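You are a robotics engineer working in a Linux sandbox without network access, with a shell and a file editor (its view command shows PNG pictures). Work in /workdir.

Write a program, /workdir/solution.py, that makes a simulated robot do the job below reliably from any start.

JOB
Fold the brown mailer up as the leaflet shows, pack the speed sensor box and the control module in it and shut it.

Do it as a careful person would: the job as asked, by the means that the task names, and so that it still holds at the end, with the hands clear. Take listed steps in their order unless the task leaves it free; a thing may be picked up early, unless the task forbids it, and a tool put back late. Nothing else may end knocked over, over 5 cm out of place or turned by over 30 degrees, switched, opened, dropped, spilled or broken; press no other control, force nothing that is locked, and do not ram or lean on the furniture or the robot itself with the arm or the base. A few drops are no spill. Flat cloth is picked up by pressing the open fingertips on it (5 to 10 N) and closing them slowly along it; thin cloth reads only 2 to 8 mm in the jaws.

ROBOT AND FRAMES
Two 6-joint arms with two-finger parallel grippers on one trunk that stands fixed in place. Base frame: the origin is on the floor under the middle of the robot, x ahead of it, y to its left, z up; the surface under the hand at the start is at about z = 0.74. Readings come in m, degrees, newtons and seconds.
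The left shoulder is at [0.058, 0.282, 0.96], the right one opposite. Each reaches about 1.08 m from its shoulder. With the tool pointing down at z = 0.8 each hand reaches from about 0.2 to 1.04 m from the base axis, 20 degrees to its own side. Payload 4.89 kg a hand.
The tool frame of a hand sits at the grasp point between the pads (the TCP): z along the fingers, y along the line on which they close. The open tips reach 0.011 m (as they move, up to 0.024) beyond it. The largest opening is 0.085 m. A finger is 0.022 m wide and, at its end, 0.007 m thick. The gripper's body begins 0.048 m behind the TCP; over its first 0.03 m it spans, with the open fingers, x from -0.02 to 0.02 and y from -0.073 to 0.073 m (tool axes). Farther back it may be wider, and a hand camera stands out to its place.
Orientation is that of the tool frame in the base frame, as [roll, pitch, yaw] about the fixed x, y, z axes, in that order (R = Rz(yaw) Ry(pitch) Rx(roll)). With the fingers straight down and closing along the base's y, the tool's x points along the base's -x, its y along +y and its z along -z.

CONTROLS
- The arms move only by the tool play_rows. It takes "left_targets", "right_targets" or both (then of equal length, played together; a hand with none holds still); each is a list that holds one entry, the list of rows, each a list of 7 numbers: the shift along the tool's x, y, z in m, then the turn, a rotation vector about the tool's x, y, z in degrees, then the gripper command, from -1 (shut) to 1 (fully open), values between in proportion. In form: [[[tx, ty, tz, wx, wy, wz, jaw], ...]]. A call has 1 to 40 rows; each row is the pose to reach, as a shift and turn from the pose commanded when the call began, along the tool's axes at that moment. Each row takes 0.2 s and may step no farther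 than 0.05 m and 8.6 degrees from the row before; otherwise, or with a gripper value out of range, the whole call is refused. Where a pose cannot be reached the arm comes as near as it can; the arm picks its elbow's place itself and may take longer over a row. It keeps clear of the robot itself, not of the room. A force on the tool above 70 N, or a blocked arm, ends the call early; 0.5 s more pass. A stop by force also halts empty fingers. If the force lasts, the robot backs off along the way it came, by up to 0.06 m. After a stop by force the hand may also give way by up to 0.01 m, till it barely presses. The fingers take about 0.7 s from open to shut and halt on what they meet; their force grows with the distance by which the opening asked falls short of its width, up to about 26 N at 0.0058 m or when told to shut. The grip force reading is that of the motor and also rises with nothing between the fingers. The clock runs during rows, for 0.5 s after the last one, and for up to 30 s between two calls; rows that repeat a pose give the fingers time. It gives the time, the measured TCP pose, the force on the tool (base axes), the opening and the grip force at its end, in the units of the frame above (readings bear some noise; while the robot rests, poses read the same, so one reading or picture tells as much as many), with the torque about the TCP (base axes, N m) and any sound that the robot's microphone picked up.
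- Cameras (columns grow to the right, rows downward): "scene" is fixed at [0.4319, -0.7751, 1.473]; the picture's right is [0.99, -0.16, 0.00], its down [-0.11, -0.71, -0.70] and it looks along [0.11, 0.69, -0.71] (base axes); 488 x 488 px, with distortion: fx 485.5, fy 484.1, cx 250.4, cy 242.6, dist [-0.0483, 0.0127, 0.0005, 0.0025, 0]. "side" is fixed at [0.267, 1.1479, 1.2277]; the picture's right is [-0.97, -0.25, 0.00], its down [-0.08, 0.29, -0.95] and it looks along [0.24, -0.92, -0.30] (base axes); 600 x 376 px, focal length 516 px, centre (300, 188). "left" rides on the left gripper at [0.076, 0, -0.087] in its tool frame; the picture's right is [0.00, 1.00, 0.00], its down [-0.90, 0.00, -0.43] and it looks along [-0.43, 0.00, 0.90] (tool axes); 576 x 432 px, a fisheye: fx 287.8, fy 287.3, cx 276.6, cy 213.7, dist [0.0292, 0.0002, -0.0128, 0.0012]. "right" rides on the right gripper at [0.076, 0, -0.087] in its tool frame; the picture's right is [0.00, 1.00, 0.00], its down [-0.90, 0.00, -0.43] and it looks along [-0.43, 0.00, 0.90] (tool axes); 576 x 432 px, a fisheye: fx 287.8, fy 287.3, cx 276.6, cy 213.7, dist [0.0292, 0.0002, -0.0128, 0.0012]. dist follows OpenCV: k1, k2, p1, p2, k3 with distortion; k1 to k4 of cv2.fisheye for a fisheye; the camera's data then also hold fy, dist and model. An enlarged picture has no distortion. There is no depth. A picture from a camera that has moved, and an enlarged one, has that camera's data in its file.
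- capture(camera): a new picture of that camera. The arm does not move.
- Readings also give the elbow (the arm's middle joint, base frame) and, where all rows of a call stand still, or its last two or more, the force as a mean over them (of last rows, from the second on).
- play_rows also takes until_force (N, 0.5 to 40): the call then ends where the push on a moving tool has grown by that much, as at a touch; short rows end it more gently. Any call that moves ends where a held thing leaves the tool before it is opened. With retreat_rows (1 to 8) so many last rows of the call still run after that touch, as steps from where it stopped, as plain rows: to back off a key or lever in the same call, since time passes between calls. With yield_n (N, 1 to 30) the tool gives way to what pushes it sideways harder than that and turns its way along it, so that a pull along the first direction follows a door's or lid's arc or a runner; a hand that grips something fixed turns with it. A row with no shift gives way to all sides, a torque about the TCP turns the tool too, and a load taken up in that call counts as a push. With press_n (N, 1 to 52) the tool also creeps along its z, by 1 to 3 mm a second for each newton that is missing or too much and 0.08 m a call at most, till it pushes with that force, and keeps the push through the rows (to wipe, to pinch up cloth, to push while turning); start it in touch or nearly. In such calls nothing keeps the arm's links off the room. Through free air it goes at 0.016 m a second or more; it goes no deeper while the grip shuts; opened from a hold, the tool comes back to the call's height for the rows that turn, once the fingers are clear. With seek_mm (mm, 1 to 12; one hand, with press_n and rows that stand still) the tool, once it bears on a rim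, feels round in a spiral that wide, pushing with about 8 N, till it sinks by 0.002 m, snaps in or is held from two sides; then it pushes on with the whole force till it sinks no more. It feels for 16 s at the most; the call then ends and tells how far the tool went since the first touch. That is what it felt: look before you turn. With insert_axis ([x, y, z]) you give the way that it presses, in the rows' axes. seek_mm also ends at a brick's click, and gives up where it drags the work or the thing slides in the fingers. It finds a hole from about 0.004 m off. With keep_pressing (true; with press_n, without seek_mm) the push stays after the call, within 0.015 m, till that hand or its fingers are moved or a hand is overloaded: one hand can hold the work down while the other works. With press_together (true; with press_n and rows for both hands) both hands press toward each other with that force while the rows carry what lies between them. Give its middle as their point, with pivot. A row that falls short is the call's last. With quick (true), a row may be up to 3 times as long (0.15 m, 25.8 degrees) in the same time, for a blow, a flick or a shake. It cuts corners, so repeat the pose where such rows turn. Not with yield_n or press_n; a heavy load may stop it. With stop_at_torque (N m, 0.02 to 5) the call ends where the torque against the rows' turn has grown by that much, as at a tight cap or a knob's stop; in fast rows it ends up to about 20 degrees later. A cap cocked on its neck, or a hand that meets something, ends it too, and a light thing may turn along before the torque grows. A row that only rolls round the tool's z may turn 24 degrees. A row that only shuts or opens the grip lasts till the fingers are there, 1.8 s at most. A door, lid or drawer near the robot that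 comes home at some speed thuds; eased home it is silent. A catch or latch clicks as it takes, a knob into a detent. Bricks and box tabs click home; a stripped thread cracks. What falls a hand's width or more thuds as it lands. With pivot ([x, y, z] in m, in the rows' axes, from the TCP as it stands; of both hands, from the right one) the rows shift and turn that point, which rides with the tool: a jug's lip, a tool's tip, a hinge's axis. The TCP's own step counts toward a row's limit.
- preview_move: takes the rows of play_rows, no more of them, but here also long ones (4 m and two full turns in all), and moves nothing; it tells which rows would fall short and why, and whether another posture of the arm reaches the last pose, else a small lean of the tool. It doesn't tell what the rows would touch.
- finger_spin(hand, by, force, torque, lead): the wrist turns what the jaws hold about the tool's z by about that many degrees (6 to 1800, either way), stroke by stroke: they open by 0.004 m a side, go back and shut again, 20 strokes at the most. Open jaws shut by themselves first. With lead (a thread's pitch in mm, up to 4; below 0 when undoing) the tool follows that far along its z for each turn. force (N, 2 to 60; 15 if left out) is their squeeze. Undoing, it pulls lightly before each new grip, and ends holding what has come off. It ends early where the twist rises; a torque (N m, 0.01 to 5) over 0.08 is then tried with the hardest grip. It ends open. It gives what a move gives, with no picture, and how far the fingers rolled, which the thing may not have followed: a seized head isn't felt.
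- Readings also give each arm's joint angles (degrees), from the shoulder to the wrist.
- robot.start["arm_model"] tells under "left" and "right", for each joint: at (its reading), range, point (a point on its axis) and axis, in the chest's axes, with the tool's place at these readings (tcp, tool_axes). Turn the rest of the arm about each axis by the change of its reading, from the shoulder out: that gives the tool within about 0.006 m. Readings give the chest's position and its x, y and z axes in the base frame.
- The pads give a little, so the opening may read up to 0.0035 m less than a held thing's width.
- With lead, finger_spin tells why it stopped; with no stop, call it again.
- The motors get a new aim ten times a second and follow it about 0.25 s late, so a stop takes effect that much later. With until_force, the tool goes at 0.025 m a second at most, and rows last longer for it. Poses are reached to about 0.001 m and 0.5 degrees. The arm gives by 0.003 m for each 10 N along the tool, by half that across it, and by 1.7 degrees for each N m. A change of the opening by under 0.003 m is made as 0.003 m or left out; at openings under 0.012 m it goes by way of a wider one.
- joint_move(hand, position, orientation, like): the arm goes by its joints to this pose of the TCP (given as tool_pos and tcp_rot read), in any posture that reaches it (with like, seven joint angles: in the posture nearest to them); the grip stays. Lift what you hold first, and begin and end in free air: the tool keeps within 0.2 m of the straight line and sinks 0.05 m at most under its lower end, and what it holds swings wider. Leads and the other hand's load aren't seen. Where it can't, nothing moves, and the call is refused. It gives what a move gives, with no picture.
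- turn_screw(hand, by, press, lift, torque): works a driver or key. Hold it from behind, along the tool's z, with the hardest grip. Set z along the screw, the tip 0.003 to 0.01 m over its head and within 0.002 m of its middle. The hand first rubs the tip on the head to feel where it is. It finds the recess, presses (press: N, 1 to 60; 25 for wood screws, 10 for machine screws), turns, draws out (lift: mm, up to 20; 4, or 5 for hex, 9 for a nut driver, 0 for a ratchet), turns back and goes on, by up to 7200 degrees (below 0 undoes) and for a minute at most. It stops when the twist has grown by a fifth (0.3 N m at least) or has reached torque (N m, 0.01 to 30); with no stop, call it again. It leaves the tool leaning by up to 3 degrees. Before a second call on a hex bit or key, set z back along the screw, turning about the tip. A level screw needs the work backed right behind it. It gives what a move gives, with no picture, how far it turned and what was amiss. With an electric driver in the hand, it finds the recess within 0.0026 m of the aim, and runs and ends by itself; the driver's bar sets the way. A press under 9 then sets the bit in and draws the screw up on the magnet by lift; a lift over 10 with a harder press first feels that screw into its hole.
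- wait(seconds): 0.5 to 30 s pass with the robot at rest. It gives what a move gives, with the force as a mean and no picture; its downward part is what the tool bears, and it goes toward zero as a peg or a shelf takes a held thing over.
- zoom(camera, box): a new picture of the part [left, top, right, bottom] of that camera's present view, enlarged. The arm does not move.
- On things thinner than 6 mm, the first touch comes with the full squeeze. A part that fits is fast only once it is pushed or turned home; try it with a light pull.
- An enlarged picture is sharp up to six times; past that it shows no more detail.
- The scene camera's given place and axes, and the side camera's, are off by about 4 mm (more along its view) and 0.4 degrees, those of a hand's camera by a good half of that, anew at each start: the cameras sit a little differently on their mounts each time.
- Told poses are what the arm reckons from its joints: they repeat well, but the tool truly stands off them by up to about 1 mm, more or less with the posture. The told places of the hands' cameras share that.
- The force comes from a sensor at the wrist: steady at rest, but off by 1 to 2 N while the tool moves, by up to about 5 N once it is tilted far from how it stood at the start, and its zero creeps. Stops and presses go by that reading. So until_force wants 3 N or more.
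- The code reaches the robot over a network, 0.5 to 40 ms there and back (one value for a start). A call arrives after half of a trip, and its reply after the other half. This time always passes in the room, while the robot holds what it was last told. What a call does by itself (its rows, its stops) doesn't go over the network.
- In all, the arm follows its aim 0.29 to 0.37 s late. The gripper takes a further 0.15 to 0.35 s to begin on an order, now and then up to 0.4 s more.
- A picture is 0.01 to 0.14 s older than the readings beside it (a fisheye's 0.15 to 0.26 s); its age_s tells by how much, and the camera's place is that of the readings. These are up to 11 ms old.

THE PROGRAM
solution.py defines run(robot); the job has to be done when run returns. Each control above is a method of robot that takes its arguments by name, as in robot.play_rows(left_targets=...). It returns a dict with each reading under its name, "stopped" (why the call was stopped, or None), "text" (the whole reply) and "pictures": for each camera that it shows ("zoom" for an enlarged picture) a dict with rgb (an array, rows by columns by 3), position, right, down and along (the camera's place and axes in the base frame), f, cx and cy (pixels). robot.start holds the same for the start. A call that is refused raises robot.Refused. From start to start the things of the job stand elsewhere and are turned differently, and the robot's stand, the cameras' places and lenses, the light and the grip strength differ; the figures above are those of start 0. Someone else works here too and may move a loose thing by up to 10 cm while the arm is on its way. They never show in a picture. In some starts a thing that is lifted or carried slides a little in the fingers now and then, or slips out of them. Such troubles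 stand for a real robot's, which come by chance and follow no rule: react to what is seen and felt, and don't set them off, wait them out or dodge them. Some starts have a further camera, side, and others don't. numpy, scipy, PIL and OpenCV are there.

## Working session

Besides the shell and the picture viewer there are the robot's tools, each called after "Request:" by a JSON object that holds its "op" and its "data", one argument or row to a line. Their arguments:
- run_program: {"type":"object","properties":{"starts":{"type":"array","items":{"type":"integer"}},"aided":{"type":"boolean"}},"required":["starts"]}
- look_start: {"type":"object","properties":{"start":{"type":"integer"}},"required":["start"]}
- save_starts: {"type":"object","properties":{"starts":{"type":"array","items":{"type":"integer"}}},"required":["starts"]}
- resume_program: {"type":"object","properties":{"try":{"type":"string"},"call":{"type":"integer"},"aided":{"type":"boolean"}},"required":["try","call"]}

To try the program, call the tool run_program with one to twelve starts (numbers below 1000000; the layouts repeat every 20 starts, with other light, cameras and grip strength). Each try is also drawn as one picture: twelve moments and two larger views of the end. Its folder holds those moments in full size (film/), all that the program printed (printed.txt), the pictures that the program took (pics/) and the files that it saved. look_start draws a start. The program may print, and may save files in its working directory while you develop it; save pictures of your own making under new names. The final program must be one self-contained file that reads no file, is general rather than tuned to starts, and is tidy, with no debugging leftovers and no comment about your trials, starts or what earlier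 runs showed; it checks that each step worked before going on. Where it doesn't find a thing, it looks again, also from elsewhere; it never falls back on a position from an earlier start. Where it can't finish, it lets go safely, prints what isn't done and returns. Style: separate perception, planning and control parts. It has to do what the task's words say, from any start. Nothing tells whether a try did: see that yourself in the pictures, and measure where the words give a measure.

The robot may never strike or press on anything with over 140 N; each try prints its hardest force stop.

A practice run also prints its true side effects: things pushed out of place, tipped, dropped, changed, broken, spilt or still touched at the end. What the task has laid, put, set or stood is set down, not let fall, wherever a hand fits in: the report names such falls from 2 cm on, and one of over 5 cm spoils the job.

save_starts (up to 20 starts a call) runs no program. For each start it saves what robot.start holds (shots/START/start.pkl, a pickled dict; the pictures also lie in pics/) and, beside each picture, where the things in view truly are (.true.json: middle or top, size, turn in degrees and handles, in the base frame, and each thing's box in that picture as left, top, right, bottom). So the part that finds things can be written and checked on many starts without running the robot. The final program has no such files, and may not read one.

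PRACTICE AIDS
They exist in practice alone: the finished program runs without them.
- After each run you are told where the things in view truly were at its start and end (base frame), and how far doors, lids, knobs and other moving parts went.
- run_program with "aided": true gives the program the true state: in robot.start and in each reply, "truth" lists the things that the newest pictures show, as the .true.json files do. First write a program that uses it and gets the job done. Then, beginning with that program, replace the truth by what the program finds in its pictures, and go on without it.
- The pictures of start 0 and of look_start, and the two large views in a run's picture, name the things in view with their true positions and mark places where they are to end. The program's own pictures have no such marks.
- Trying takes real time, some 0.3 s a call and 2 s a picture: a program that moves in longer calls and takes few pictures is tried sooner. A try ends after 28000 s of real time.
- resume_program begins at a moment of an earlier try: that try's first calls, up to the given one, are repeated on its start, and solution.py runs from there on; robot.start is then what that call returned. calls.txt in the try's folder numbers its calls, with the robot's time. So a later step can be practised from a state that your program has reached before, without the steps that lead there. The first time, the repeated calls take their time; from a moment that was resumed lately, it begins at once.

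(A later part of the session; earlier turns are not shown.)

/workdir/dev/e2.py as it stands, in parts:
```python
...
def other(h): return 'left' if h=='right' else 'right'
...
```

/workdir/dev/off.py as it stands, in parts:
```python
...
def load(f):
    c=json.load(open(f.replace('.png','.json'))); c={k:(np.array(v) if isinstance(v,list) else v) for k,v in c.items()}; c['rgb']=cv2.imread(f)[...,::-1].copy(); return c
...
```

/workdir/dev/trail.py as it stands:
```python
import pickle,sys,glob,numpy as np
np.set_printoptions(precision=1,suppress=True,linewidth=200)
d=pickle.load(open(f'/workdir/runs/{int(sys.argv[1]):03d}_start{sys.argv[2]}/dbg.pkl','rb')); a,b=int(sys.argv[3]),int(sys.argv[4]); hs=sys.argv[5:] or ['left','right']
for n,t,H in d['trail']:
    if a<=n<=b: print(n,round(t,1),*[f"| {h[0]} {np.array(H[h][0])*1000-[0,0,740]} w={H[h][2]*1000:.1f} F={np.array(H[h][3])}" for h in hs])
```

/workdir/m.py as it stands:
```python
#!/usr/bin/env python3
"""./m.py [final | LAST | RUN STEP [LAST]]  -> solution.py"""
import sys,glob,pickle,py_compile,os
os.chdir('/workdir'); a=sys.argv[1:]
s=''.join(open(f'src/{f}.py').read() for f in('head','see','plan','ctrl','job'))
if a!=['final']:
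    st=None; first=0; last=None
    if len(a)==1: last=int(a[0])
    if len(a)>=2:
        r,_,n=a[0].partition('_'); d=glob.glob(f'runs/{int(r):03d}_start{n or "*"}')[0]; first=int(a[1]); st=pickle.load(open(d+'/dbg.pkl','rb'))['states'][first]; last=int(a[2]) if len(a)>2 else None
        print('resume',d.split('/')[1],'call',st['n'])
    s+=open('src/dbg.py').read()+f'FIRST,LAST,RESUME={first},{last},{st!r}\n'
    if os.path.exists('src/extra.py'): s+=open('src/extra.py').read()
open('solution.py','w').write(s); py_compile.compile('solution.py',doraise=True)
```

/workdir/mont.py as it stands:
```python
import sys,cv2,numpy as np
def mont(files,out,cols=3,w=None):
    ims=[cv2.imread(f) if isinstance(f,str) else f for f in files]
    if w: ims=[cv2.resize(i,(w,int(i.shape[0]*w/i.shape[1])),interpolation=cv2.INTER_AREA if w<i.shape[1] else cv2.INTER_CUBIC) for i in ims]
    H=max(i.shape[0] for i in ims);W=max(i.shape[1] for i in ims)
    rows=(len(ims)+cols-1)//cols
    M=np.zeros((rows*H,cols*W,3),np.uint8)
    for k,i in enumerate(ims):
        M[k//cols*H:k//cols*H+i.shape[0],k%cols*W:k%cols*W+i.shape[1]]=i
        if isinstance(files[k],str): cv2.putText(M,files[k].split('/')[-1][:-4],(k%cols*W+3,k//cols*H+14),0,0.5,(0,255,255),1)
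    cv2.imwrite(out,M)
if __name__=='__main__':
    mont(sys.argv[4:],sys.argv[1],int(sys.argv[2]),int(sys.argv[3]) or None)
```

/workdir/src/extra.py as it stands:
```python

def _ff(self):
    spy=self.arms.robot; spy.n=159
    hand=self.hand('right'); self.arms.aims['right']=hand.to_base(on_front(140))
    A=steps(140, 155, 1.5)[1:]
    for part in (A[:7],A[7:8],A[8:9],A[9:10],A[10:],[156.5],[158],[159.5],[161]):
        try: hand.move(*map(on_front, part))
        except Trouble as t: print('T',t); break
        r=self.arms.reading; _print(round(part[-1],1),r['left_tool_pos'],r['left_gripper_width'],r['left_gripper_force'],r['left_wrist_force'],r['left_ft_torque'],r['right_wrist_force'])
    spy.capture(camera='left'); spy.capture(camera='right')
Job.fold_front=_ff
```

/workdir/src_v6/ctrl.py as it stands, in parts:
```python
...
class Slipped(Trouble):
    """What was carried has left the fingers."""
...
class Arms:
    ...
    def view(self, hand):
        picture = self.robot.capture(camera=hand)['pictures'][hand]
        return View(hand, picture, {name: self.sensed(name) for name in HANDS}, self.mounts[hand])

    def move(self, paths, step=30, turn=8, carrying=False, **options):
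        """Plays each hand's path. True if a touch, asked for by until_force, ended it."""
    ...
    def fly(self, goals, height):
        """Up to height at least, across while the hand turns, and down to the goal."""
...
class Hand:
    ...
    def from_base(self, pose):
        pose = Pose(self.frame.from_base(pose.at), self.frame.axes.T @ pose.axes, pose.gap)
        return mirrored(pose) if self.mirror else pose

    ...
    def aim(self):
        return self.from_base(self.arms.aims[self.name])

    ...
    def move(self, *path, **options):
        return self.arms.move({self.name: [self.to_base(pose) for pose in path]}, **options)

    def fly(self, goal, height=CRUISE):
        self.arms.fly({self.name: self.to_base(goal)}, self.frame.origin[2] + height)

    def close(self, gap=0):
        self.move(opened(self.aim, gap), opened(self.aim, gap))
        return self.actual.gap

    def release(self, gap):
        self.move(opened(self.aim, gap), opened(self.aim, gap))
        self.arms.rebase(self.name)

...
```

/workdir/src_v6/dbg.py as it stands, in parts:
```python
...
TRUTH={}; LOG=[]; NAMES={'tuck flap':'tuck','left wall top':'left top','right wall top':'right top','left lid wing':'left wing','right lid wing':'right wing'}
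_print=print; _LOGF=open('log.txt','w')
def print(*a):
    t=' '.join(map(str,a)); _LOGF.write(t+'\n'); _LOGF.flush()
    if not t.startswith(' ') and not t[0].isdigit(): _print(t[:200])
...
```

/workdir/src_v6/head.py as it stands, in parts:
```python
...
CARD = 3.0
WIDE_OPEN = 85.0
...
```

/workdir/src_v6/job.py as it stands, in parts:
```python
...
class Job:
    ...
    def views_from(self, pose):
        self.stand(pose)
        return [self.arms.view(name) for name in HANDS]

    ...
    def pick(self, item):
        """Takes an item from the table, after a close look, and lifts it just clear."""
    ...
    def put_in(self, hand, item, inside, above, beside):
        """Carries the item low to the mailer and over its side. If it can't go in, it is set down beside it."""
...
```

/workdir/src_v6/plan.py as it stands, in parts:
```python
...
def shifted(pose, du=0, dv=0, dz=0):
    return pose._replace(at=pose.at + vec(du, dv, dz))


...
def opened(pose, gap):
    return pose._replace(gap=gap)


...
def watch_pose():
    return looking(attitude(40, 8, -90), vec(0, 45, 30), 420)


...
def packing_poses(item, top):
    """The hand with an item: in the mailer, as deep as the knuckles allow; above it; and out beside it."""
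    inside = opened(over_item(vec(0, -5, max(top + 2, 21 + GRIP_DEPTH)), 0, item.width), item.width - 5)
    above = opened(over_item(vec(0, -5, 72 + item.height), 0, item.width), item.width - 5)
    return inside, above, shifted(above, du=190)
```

```bash
cd /workdir; rm src/extra.py; for d in runs/055_* runs/059_* runs/063_*; do echo -n "${d#runs/} "; awk '/^10 fold/{f=1} f&&/click/{printf "click "} f&&/outer=/{match($0,/[LR]top=[0-9\/]+/); printf "%s ", substr($0,RSTART,RLENGTH)} f&&/^1[12] roll/{printf "%s | ", $NF} f&&/Trouble/{printf "TROUBLE "} /^12 roll/{f=0}' $d/log.txt; echo; done
```

```text
055_start20 click Ltop=89/93 F=53 | click Rtop=89/93 F=47 | 
055_start21 click Ltop=89/92 F=48 | click Rtop=89/90 F=49 | 
055_start22 click Ltop=89/93 F=49 | click Rtop=89/87 F=54 | 
055_start23 click Ltop=90/93 F=50 | click Rtop=89/93 F=47 | 
055_start24 click Ltop=88/93 F=53 | click Rtop=89/93 F=48 | 
055_start25 click TROUBLE Ltop=56/93 F=53 | click Ltop=56/93 F=47 | 
055_start26 click Ltop=89/93 F=51 | click Rtop=94/93 F=63 | 
055_start27 click Ltop=89/93 F=47 | click Rtop=89/92 F=46 | 
055_start28 click Ltop=89/93 F=52 | click Rtop=89/94 F=52 | 
055_start29 click Ltop=90/86 F=55 | click TROUBLE Rtop=51/94 F=42 | 
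059_start30 click Ltop=90/90 F=38 | click Rtop=90/93 F=37 | 
059_start31 click Ltop=89/88 F=44 | click Rtop=89/91 F=43 | 
059_start32 click Ltop=89/88 F=43 | click Rtop=89/93 F=49 | 
059_start33 click Ltop=90/92 F=53 | click Rtop=89/82 F=54 | 
059_start34 click Ltop=90/94 F=54 | click Rtop=90/93 F=37 | 
059_start35 click Ltop=89/88 F=51 | click Rtop=90/81 F=50 | 
059_start36 click Ltop=89/94 F=45 | click Rtop=89/93 F=51 | 
059_start37 click Ltop=90/87 F=52 | click Rtop=90/82 F=51 | 
059_start38 click Ltop=89/93 F=46 | click TROUBLE Rtop=56/93 F=35 | 
059_start39 click Ltop=90/86 F=48 | click Rtop=90/92 F=52 | 
063_start45 click Ltop=89/93 F=49 | click Rtop=90/93 F=40 | 
063_start49 click Ltop=90/91 F=39 | click Rtop=89/93 F=44 | 
```

```bash
cd /workdir; for s in 45 49; do grep -n "click\|roll the" runs/063_start$s/log.txt | cut -c1-100; done; python dev/trail.py 63 45 212 262 | cut -c1-130
```

```text
30:   [225] NOTE heard: click
32:11 roll the left side wal t=500 F=49
35:   [250] NOTE heard: click
37:12 roll the right side wa t=549 F=40
31:   [256] NOTE heard: click
33:11 roll the left side wal t=542 F=39
37:   [283] NOTE heard: click
39:12 roll the right side wa t=591 F=44
212 455.1 | l [548.7 210.  278.1] w=85.2 F=[2.1 0.1 1.7] | r [392.5 -37.   53.7] w=2.8 F=[ 0.2 -0.8  1.1]
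214 457.9 | l [577.6 208.8 124.9] w=0.0 F=[0.8 1.1 1.3] | r [392.5 -37.   53.7] w=2.8 F=[ 0.5 -0.6  0.8]
215 461.2 | l [500.2  55.5 145.3] w=0.0 F=[2.2 1.  0.6] | r [392.2 -37.   53.6] w=2.8 F=[-0.7 -1.4  1.7]
216 463.3 | l [545.1 208.6 140. ] w=0.0 F=[1.1 0.8 1. ] | r [392.8 -36.8  53.7] w=2.8 F=[ 0.4 -1.1  1. ]
217 466.0 | l [445.4 248.6  65.5] w=0.0 F=[ 2.2 -0.4  2.1] | r [393.  -37.2  53.6] w=2.8 F=[ 0.1 -1.4  0.9]
218 467.3 | l [445.7 243.5  31.5] w=0.0 F=[ 2.3 -0.1  1.8] | r [392.9 -37.1  53.6] w=2.8 F=[ 0.1 -1.4  0.5]
219 468.8 | l [445.8 228.8  25.1] w=0.0 F=[ 2.6 -0.1  2. ] | r [392.9 -37.2  53.6] w=2.8 F=[ 0.  -1.6  1.2]
220 477.8 | l [444.6  81.9  64.8] w=18.0 F=[ 3.1 -0.2  6. ] | r [392.3 -37.7  53.5] w=2.8 F=[-1.7 -3.2  0.6]
221 479.5 | l [462.2  84.1  43.5] w=14.0 F=[-3.5 -6.1  5.9] | r [394.7 -36.2  53.7] w=3.2 F=[5.4 2.5 0.6]
222 480.7 | l [462.8  84.4  39.8] w=14.0 F=[ 1.5 -2.3  2.2] | r [394.  -36.4  53.4] w=2.8 F=[ 0.  -0.8  0.3]
223 482.6 | l [463.5  84.6  33.6] w=14.0 F=[-0.3 -1.3 23.3] | r [394.1 -36.2  53.5] w=2.8 F=[1.  0.3 0.2]
224 484.1 | l [463.6  85.5  33. ] w=9.6 F=[ 0.6  0.3 22.3] | r [393.9 -37.3  53.8] w=2.8 F=[-0.  -1.2  1.1]
225 485.8 | l [463.7  85.4  32. ] w=9.6 F=[-0.5  1.1 34.7] | r [393.8 -37.4  53.7] w=2.8 F=[ 0.4 -4.7  1.3]
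226 487.0 | l [463.7  85.4  30.7] w=9.6 F=[ 2.1  0.3 37.5] | r [393.6 -37.3  53.7] w=2.8 F=[ 0.1 -4.7  1.2]
227 488.3 | l [464.   85.7  30.2] w=9.6 F=[ 4.1  4.  40.9] | r [393.3 -37.4  53.6] w=2.8 F=[-0.9 -5.2  1.4]
228 490.0 | l [464.4  86.5  33.1] w=9.2 F=[2.5 0.7 0.6] | r [393.9 -36.8  54.3] w=3.2 F=[-1.5 -4.   2. ]
229 491.5 | l [463.8  85.4  33.9] w=30.0 F=[ 1.5 -1.8  1.5] | r [394.1 -36.6  53.6] w=2.8 F=[-0.4 -1.6  1.3]
230 492.8 | l [408.1  85.9 104.1] w=30.0 F=[ 1.3 -1.3  1.9] | r [394.  -36.4  53.7] w=2.8 F=[ 0.1 -1.2  0.9]
231 494.4 | l [408.4  85.6 104.1] w=30.0 F=[ 1.4 -1.4  1.7] | r [394.  -36.5  53.7] w=44.0 F=[ 0.3 -1.3  0.7]
232 495.9 | l [408.3  85.6 104.1] w=30.0 F=[ 1.3 -1.5  1.8] | r [393.5 -70.3 126.1] w=44.0 F=[ 0.  -1.   0.8]
233 500.4 | l [550.3 210.4 276.4] w=85.2 F=[ 1.5 -0.   1.4] | r [ 549.6 -210.2  276.5] w=85.2 F=[-0.2 -1.4  1.2]
236 505.2 | l [395.1  68.9 117.2] w=62.4 F=[1.4 0.1 1.1] | r [ 549.5 -210.3  276.6] w=85.2 F=[-0.5 -1.2  1. ]
238 507.1 | l [394.4  39.8  53.7] w=62.4 F=[ 1.3 -0.3  1.3] | r [ 549.5 -210.3  276.6] w=85.2 F=[-0.5 -1.3  1. ]
239 509.2 | l [394.3  39.8  53.6] w=2.8 F=[ 1.3 -0.3  1.3] | r [ 549.5 -210.3  276.6] w=85.2 F=[-0.3 -1.3  1.1]
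241 511.9 | l [394.4  39.9  53.6] w=2.8 F=[ 1.1 -0.4  0.9] | r [ 442.6 -245.7   64.3] w=0.0 F=[ 0.  -2.3  1.2]
242 513.1 | l [394.3  39.8  53.6] w=2.8 F=[ 1.3 -0.3  1. ] | r [ 442.9 -240.8   30.5] w=0.0 F=[-0.7 -1.7  1. ]
243 514.6 | l [394.3  39.8  53.6] w=2.8 F=[1.5 0.1 1.6] | r [ 443.2 -226.3   25. ] w=0.0 F=[-0.1 -1.5  1.3]
244 523.3 | l [394.4  38.9  53.8] w=2.8 F=[ 0.9 -2.3  0.6] | r [443.2 -77.9  61.8] w=20.0 F=[-0.4  1.6 -0.4]
245 524.2 | l [394.5  38.4  53.7] w=2.8 F=[ 1.7 -2.3  0.5] | r [443.7 -78.9  61.8] w=19.2 F=[-1.1  1.9 -1.1]
246 526.1 | l [395.6  37.8  53.5] w=3.2 F=[ 5.  -4.3  1.3] | r [462.4 -81.9  42.3] w=13.2 F=[-4.8  2.7  1. ]
247 528.0 | l [394.6  38.1  53.6] w=2.8 F=[ 3.1 -3.1  1.6] | r [463.7 -82.2  33.3] w=13.2 F=[-3.1  2.5 20.2]
248 529.9 | l [394.   39.4  53.6] w=2.8 F=[ 1.5 -1.4  2.4] | r [463.9 -82.5  33.1] w=9.2 F=[-3.8 -0.6 20.7]
249 531.5 | l [393.8  39.4  53.6] w=3.2 F=[1.6 2.1 2. ] | r [463.9 -82.6  32.3] w=9.2 F=[-3.3 -2.2 33.3]
250 532.8 | l [393.9  39.3  53.7] w=3.2 F=[1.6 2.3 1.8] | r [464.3 -82.7  31.1] w=9.2 F=[-2.5 -2.2 35.1]
251 534.1 | l [393.7  39.2  53.7] w=3.2 F=[1.3 2.5 2.1] | r [464.2 -82.8  30.4] w=9.2 F=[-1.4 -2.4 39.5]
252 535.4 | l [393.5  38.9  53.6] w=2.8 F=[1.1 1.4 2. ] | r [464.1 -83.3  29.5] w=9.2 F=[-0.5 -1.7 42.1]
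253 537.0 | l [393.9  38.9  53.5] w=2.8 F=[-1.   1.2  1.1] | r [464.8 -83.5  32.9] w=9.2 F=[ 0.6 -2.3 -1.4]
254 538.5 | l [394.3  38.9  53.6] w=2.8 F=[0.5 0.1 1.5] | r [464.6 -83.5  33.7] w=30.0 F=[-0.5 -1.7 -1.1]
255 540.8 | l [394.2  39.   53.5] w=2.8 F=[ 1.5 -0.1  1.4] | r [409.1 -81.6 104.4] w=30.0 F=[-1.1 -2.  -1. ]
256 542.4 | l [394.2  39.   53.5] w=44.0 F=[ 1.6 -0.3  1.3] | r [409.1 -81.7 104.3] w=30.0 F=[-0.9 -1.6 -1.2]
257 543.9 | l [394.5  72.7 126.3] w=44.0 F=[ 1.5 -0.2  0.6] | r [409.1 -81.6 104.3] w=30.0 F=[-0.7 -1.6 -1.4]
258 549.3 | l [550.2 209.6 277.1] w=85.2 F=[ 1.5 -0.1  1.3] | r [ 549.9 -208.5  276. ] w=85.2 F=[-0.  -1.2  1.2]
```

```bash
cd /workdir; for s in 33 35 37 34; do n=$(grep click runs/059_start$s/log.txt | tail -1 | sed 's/.*\[\([0-9]*\)\].*/\1/'); echo "start $s click at $n"; python dev/trail.py 59 $s $((n-5)) $((n+4)) | cut -c1-130; done
```

```text
start 33 click at 273
268 560.9 | l [435.9  40.5  53.3] w=2.9 F=[ 0.5 -1.8  2. ] | r [506.7 -81.2  32.9] w=9.2 F=[-1.   0.6 18.5]
269 562.1 | l [435.8  40.6  53.4] w=2.9 F=[-0.4  0.   4.3] | r [506.7 -81.1  32.8] w=9.2 F=[-1.9  1.  39. ]
270 562.9 | l [435.7  40.5  53.5] w=2.9 F=[ 2.7 -3.7  0.2] | r [506.8 -81.   32.7] w=9.2 F=[-3.   1.7 33.5]
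271 563.8 | l [435.6  40.5  53.5] w=2.9 F=[ 2.3 -2.   0.3] | r [506.8 -81.   32.5] w=9.2 F=[-2.1  0.  47.6]
272 564.6 | l [435.6  40.5  53.5] w=2.9 F=[ 2.6 -2.9  0.2] | r [506.7 -81.1  32.4] w=9.2 F=[-3.   0.5 44.2]
273 565.4 | l [435.5  40.5  53.5] w=2.9 F=[ 1.9 -2.3  0.3] | r [506.7 -81.1  31.9] w=9.6 F=[-2.7 -0.8 54.1]
274 567.2 | l [436.1  40.2  53.5] w=2.9 F=[ 1.1 -2.3  0.7] | r [507.4 -81.5  32.2] w=9.2 F=[-1.4  1.6 -1.3]
275 568.7 | l [435.8  40.6  53.2] w=2.9 F=[ 0.6 -0.9  0.4] | r [507.5 -81.7  33.5] w=30.4 F=[-0.6  0.5 -0.6]
276 569.9 | l [435.7  40.5  53.2] w=2.9 F=[ 0.2 -1.1  0.2] | r [452.1 -82.1 104.2] w=30.4 F=[-0.9  0.8 -0.2]
277 571.5 | l [435.6  40.4  53.3] w=43.9 F=[ 0.7 -1.3 -0.2] | r [452.4 -81.9 104.1] w=30.4 F=[-0.7  0.6  0.1]
start 35 click at 269
264 542.2 | l [399.2  40.2  53.2] w=2.7 F=[ 0.6 -1.4  0.4] | r [467.3 -80.2  33.4] w=14.0 F=[-0.8  1.  19.7]
265 544.5 | l [399.   41.1  53.2] w=3.2 F=[ 0.6 -0.1  0.4] | r [467.4 -80.9  33. ] w=9.2 F=[-3.9 -3.3 16. ]
266 545.7 | l [398.9  41.1  53.3] w=3.2 F=[0.7 3.1 0.5] | r [467.5 -80.8  32.8] w=9.6 F=[ 2.5 -2.9 33.2]
267 546.5 | l [398.9  41.2  53.3] w=3.2 F=[0.5 2.4 0.3] | r [467.5 -80.8  32.6] w=9.6 F=[ 1.1 -3.2 34.3]
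268 547.3 | l [398.8  41.2  53.3] w=3.2 F=[0.8 2.9 0.7] | r [467.6 -80.9  32.4] w=9.6 F=[ 2.6 -4.8 47. ]
269 548.0 | l [398.7  41.2  53.3] w=3.2 F=[0.2 3.7 0.9] | r [467.6 -80.9  31.9] w=9.6 F=[ 2.2 -5.4 49.9]
270 549.6 | l [399.3  41.   53.6] w=3.2 F=[0.3 3.3 1.4] | r [468.3 -81.3  33.1] w=9.6 F=[ 0.2 -4.  -1.4]
271 551.2 | l [399.   40.6  53. ] w=2.7 F=[-0.2  0.7  0.9] | r [468.5 -80.9  33.5] w=30.4 F=[ 0.9 -1.2  0.1]
272 552.4 | l [398.9  40.5  53. ] w=2.7 F=[-0.4  1.   0.9] | r [412.1 -80.6 104.4] w=30.4 F=[ 2.  -0.6 -0.4]
273 554.2 | l [398.9  40.6  53. ] w=44.0 F=[-0.4  0.5  1.1] | r [412.5 -80.4 104.3] w=30.4 F=[ 1.9 -0.9  0. ]
start 37 click at 290
285 596.1 | l [480.9  36.3  53.9] w=3.3 F=[ 1.6 -0.5  0.1] | r [551.8 -83.2  32.7] w=9.6 F=[-2.3  0.4 32.4]
286 596.9 | l [480.8  36.4  53.9] w=3.3 F=[1.8 0.1 0.1] | r [551.9 -83.2  32.6] w=9.6 F=[-1.1  0.4 33.8]
287 597.8 | l [480.8  36.4  53.9] w=3.3 F=[1.5 0.2 0.8] | r [551.9 -83.1  32.5] w=9.6 F=[-0.5 -0.6 43.7]
288 598.6 | l [480.8  36.4  53.9] w=3.3 F=[1.8 0.5 0.7] | r [551.9 -83.1  32.3] w=9.6 F=[-0.8 -0.7 43.5]
289 599.4 | l [480.7  36.5  53.9] w=3.3 F=[ 2.   0.1 -0.1] | r [552.  -83.1  31.8] w=9.6 F=[-1.5 -1.8 50.3]
290 600.2 | l [480.7  36.5  53.9] w=3.3 F=[1.9 0.  0.1] | r [552.  -83.   31.3] w=9.6 F=[-1.6 -1.5 51.3]
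291 602.1 | l [481.2  36.5  54.1] w=3.3 F=[1.3 1.2 1.4] | r [552.4 -83.2  32.6] w=9.6 F=[ 0.4  0.6 -0.9]
292 603.5 | l [480.9  36.4  53.5] w=2.6 F=[0.9 0.4 0.2] | r [552.4 -83.   33. ] w=30.4 F=[0.4 1.7 1.6]
293 604.7 | l [480.7  36.4  53.6] w=2.6 F=[ 0.4 -0.1  0.3] | r [496.1 -83.9 104.3] w=30.4 F=[0.4 2.1 1.2]
294 606.3 | l [480.8  36.3  53.5] w=43.9 F=[0.3 0.1 0.2] | r [496.3 -83.8 104.2] w=30.4 F=[0.6 2.1 1.1]
start 34 click at 287
282 606.1 | l [390.5  40.4  53.2] w=2.9 F=[-0.9  0.6  0.7] | r [440.2 -77.6  62.5] w=19.1 F=[1.3 0.9 2.2]
283 608.6 | l [392.1  39.5  53.4] w=3.2 F=[ 3.9 -2.7  0.9] | r [459.2 -80.9  41.8] w=13.6 F=[-2.5  2.4  2.6]
284 610.0 | l [391.2  40.3  53.3] w=2.9 F=[0.7 0.5 1.1] | r [459.9 -80.4  35.6] w=13.9 F=[ 0.9  1.4 -0.4]
285 611.8 | l [391.1  39.5  53.3] w=2.9 F=[ 2.2 -2.2  0.7] | r [460.3 -81.3  33.1] w=13.6 F=[-0.3  3.3 17.8]
286 614.1 | l [390.7  40.5  53.6] w=3.2 F=[-0.4 -0.2  0.6] | r [460.8 -81.8  33. ] w=9.3 F=[ 0.2 -1.1 12.5]
287 615.5 | l [390.5  40.7  53.6] w=3.2 F=[0.1 1.2 0.8] | r [460.7 -81.7  31.3] w=9.6 F=[ 5. -1. 34.]
288 616.4 | l [390.8  40.4  53.7] w=3.2 F=[1.1 1.2 0.6] | r [460.7 -82.1  29.9] w=9.6 F=[-4.8 -0.7 34. ]
289 617.3 | l [390.7  40.3  53.5] w=3.2 F=[-0.1  2.5  1.3] | r [460.5 -82.1  29.4] w=9.3 F=[-2.9 -1.9 36.6]
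290 619.0 | l [391.2  40.2  54.1] w=2.9 F=[0.9 0.4 2.5] | r [460.9 -81.9  33.3] w=9.3 F=[-0.4  0.8 -3.6]
291 620.5 | l [390.8  40.4  53.3] w=2.9 F=[0.3 1.1 1. ] | r [460.9 -81.9  33.8] w=30.4 F=[ 1.2 -0.4 -1.4]
```

```bash
cd /workdir; cat > dev/slips.py <<'E'
import glob,re,pickle,numpy as np
np.set_printoptions(precision=0,suppress=True)
for f in sorted(glob.glob('runs/0[4-6]*/log.txt')):
    L=open(f).read().split('\n')
    for i,l in enumerate(L):
        if 'slipped' in l:
            prev=[x for x in L[max(0,i-3):i] if 'held thing' in x]
            if not prev: continue
            n=int(re.search(r'\[(\d+)\]',prev[-1]).group(1)); row=re.search(r'row (\d+) \((\w+)',prev[-1]).groups()
            try: tr=pickle.load(open(f.replace('log.txt','dbg.pkl'),'rb'))['trail']
            except Exception as e: print(f,e); continue
            print(f.split('/')[1],n,row,l[:60])
            for m,t,H in tr:
                if n-4<=m<=n+1: print('    ',m,t,np.array(H[row[1]][0])*1000-[0,0,740],round(H[row[1]][2]*1000,1))
E
python dev/slips.py
```

```text
046_start0 300 ('4', 'left') The speed sensor box slipped from the fingers.
     296 599.3 [451. 385.  63.] 72.4
     297 601.3 [451. 385.  28.] 72.4
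     298 603.0 [451. 385.  28.] 45.2
     299 604.0 [451. 385.  40.] 45.2
     300 605.3 [449. 294.  40.] 40.9
     301 606.8 [449. 293.  80.] 40.9
046_start10 12 ('2', 'left') Trouble while trying to lay the blank straight at the table'
     9 19.5 [450. 229.  63.] 72.2
     10 21.6 [449. 229.  28.] 72.2
     11 24.0 [449. 229.  28.] 45.6
     12 25.9 [449. 229.  40.] 41.3
     13 27.4 [449. 229.  40.] 53.0
051_start10 300 ('2', 'left') Trouble while trying to pack the speed sensor box: it slippe
     297 626.6 [405. 384.  62.] 72.5
     298 628.7 [405. 384.  27.] 72.5
     299 631.1 [405. 384.  27.] 45.6
     300 633.2 [405. 384.  40.] 41.3
     301 634.5 [405. 384.  40.] 53.0
052_start13 323 ('9', 'right') The control module slipped from the fingers.
     319 676.8 [ 552. -385.   61.] 76.2
     320 678.9 [ 551. -385.   26.] 76.2
     321 681.0 [ 551. -385.   26.] 49.9
     322 682.1 [ 551. -385.   38.] 49.9
     323 684.9 [ 486. -188.   39.] 44.8
     324 686.4 [ 486. -188.   80.] 44.8
052_start14 25 ('5', 'right') Trouble while trying to lay the blank straight at the table'
     21 33.5 [ 494. -256.   61.] 75.5
     22 35.5 [ 494. -255.   27.] 75.9
     23 37.7 [ 493. -256.   27.] 50.0
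     24 38.7 [ 493. -255.   38.] 50.0
     25 40.6 [ 443. -326.   39.] 44.8
     26 42.0 [ 443. -326.   39.] 57.0
055_start21 338 ('4', 'left') The speed sensor box slipped from the fingers.
     334 701.5 [629. 432.  28.] 45.5
     335 702.6 [629. 432.  39.] 45.5
     336 705.7 [488. 191.  39.] 45.5
     338 707.1 [488. 173. 100.] 41.3
     339 708.6 [488. 173. 140.] 41.3
059_start34 318 ('7', 'left') The speed sensor box slipped from the fingers.
     314 663.4 [550. 386.  63.] 72.5
     315 665.5 [550. 386.  28.] 72.5
     316 667.9 [550. 386.  29.] 45.2
     317 669.0 [550. 386.  40.] 45.2
     318 671.0 [468. 244.  41.] 41.2
     319 672.5 [468. 244.  81.] 40.9
059_start37 338 ('8', 'right') The control module slipped from the fingers.
     334 676.1 [ 637. -448.   27.] 50.2
     335 677.1 [ 637. -448.   40.] 50.2
     336 680.3 [ 529. -191.   40.] 50.2
     338 682.3 [528. -95.  99.] 45.5
     339 683.7 [528. -95. 139.] 45.5
```

```bash
cd /workdir
cat > dev/extra_slip.py <<'E'

_pi=Job.put_in
def _p(self,hand,item,inside,above,beside):
    if hasattr(self,'dropped'): return _pi(self,hand,item,inside,above,beside)
    self.dropped=1
    low = shifted(beside, dz=hand.aim.at[2] - beside.at[2])
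    hand.move(low, step=25)
    hand.move(beside, shifted(above,du=DROP+12), opened(shifted(above,du=max(0,DROP-13)),item.width+10), opened(shifted(above,du=max(0,DROP-38)),item.width+10), step=25)
    _print('gap after', hand.close(item.width-5))
    raise Slipped('x')
Job.put_in=_p
E
cat > dev/extra_show.py <<'E'

def _pack(self,item):
    top = CARD + sum(other.height for other in self.packed) + item.height
    hand = self.hand(self.pick(item).name)
    inside, above, beside = packing_poses(item, top)
    try: self.put_in(hand, item, inside, above, beside)
    except Slipped: pass
    hand.release(item.width+26)
    hand.move(opened(shifted(hand.aim, dz=55), WIDE_OPEN), step=10)
    for du in (0,60):
        hand.fly(opened(shifted(above, du=du, dz=55), WIDE_OPEN),0); self.arms.view(hand.name)
    self.views_from(watch_pose())
    t=TRUTH[item.name]; _print({k:v for k,v in t.items() if k not in('box',)}, self.mailer.frame.from_base(1000*np.array(t['centre'])))
Job.pack=_pack
E
(echo DROP=115; cat dev/extra_slip.py dev/extra_show.py) > src/extra.py; ./m.py 59_37 14 15
```

```text
resume 059_start37 call 312
```

Request:
{"op": "resume_program", "data": {
  "try": "059_start37",
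  "call": 312,
  "aided": true
}}

```text
start 37: the program ran to its end; ended at 669 s after 18 calls; force stops 0; side effects: speed sensor box was let fall 2 cm into its place; picture: runs/066_start37/film.png
truly, at the start (base frame, m): brown mailer middle [0.665, 0.009, 0.741], turned 59.0 degrees; speed sensor box middle [0.668, 0.227, 0.749], turned -56.0 degrees; brown mailer inside top [0.662, 0.011, 0.743], turned 59.0 degrees; control module middle [0.639, -0.448, 0.749], turned 168.0 degrees; brown mailer right lid wing middle [0.579, 0.178, 0.741], turned to 0.0 degrees (shut 90.0, open 0.0); brown mailer lid middle [0.527, 0.093, 0.741], turned to -0.0 degrees (shut 90.0, open 0.0); brown mailer right back ear middle [0.653, 0.143, 0.741], turned to 0.0 degrees (shut 90.0, open 0.0); brown mailer back wall middle [0.595, 0.052, 0.741], turned to -0.0 degrees (shut 90.0, open 0.0); brown mailer tuck flap middle [0.462, 0.133, 0.741], turned to -0.0 degrees (shut 90.0, open 0.0); brown mailer right outer wall middle [0.727, 0.11, 0.741], turned to -0.0 degrees (shut 90.0, open 0.0); brown mailer right wall top middle [0.744, 0.139, 0.741], turned to -0.0 degrees (shut 90.0, open 0.0); brown mailer left lid wing middle [0.476, 0.009, 0.741], turned to 0.0 degrees (shut 90.0, open 0.0); brown mailer right inner wall middle [0.761, 0.167, 0.741], turned to -0.0 degrees (shut 90.0, open 0.0); brown mailer left back ear middle [0.541, -0.041, 0.741], turned to 0.0 degrees (shut 90.0, open 0.0); brown mailer right front ear middle [0.789, 0.059, 0.741], turned to -0.0 degrees (shut 90.0, open 0.0); brown mailer front wall middle [0.735, -0.033, 0.741], turned to 0.0 degrees (shut 90.0, open 0.0)
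truly, at the end (base frame, m): brown mailer middle [0.532, 0.0, 0.741], turned -89.0 degrees; speed sensor box middle [0.526, 0.12, 0.783], turned -89.0 degrees; brown mailer inside top [0.536, 0.0, 0.743], turned -89.0 degrees; control module middle [0.639, -0.448, 0.749], turned 168.0 degrees; brown mailer left lid wing middle [0.616, 0.1, 0.839], turned to 0.1 degrees (shut 90.0, open 0.0); brown mailer right lid wing middle [0.618, -0.098, 0.84], turned to 0.1 degrees (shut 90.0, open 0.0); brown mailer tuck flap middle [0.653, 0.001, 0.903], turned to 32.1 degrees (shut 90.0, open 0.0); brown mailer right wall top middle [0.533, -0.085, 0.802], turned to 82.4 degrees (shut 90.0, open 0.0); brown mailer left wall top middle [0.531, 0.085, 0.802], turned to 86.5 degrees (shut 90.0, open 0.0); brown mailer lid middle [0.617, 0.001, 0.839], turned to -39.8 degrees (shut 90.0, open 0.0); brown mailer right outer wall middle [0.533, -0.089, 0.772], turned to 89.6 degrees (shut 90.0, open 0.0); brown mailer left outer wall middle [0.531, 0.088, 0.772], turned to 89.5 degrees (shut 90.0, open 0.0); brown mailer right inner wall middle [0.533, -0.082, 0.773], turned to 96.8 degrees (shut 90.0, open 0.0); brown mailer left inner wall middle [0.531, 0.081, 0.773], turned to 92.8 degrees (shut 90.0, open 0.0); brown mailer back wall middle [0.584, 0.0, 0.772], turned to 89.2 degrees (shut 90.0, open 0.0); brown mailer front wall middle [0.481, -0.001, 0.771], turned to 90.2 degrees (shut 90.0, open 0.0)
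truly, parts that move: brown mailer right lid wing turns from 90 (shut) to 0 (open) degrees: 0 at the start, 0 to 0.1 on the way, 0.1 at the end; brown mailer lid turns from 90 (shut) to 0 (open) degrees: -0 at the start, -39.9 to -0 on the way, -39.8 at the end; brown mailer right back ear turns from 90 (shut) to 0 (open) degrees: 0 at the start, 0 to 89.4 on the way, 89.4 at the end; brown mailer back wall turns from 90 (shut) to 0 (open) degrees: -0 at the start, -0 to 89.2 on the way, 89.2 at the end; brown mailer tuck flap turns from 90 (shut) to 0 (open) degrees: -0 at the start, -0 to 32.1 on the way, 32.1 at the end; brown mailer right outer wall turns from 90 (shut) to 0 (open) degrees: -0 at the start, -0 to 89.6 on the way, 89.6 at the end; brown mailer right wall top turns from 90 (shut) to 0 (open) degrees: -0 at the start, -0 to 82.4 on the way, 82.4 at the end; brown mailer left lid wing turns from 90 (shut) to 0 (open) degrees: 0 at the start, 0 to 0.1 on the way, 0.1 at the end
gap after 45.199999999999996
{'name': 'speed sensor box', 'centre': [0.526, 0.12, 0.783], 'size': [0.1, 0.046, 0.018], 'yaw': -89.0, 'tilt': 47, 'foot_top_z': [0.74, 0.825], 'n': 330} [-120.9   -6.    43. ]
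The mailer is folded, packed and shut.
```

```bash
cd /workdir; ls runs/066_start37/pics/*.png; python mont.py v/m.png 2 576 $(ls runs/066_start37/pics/*.png | tail -4)
```

```text
runs/066_start37/pics/358_right.png
runs/066_start37/pics/360_left.png
runs/066_start37/pics/371_left.png
runs/066_start37/pics/373_left.png
runs/066_start37/pics/375_left.png
runs/066_start37/pics/376_right.png
```

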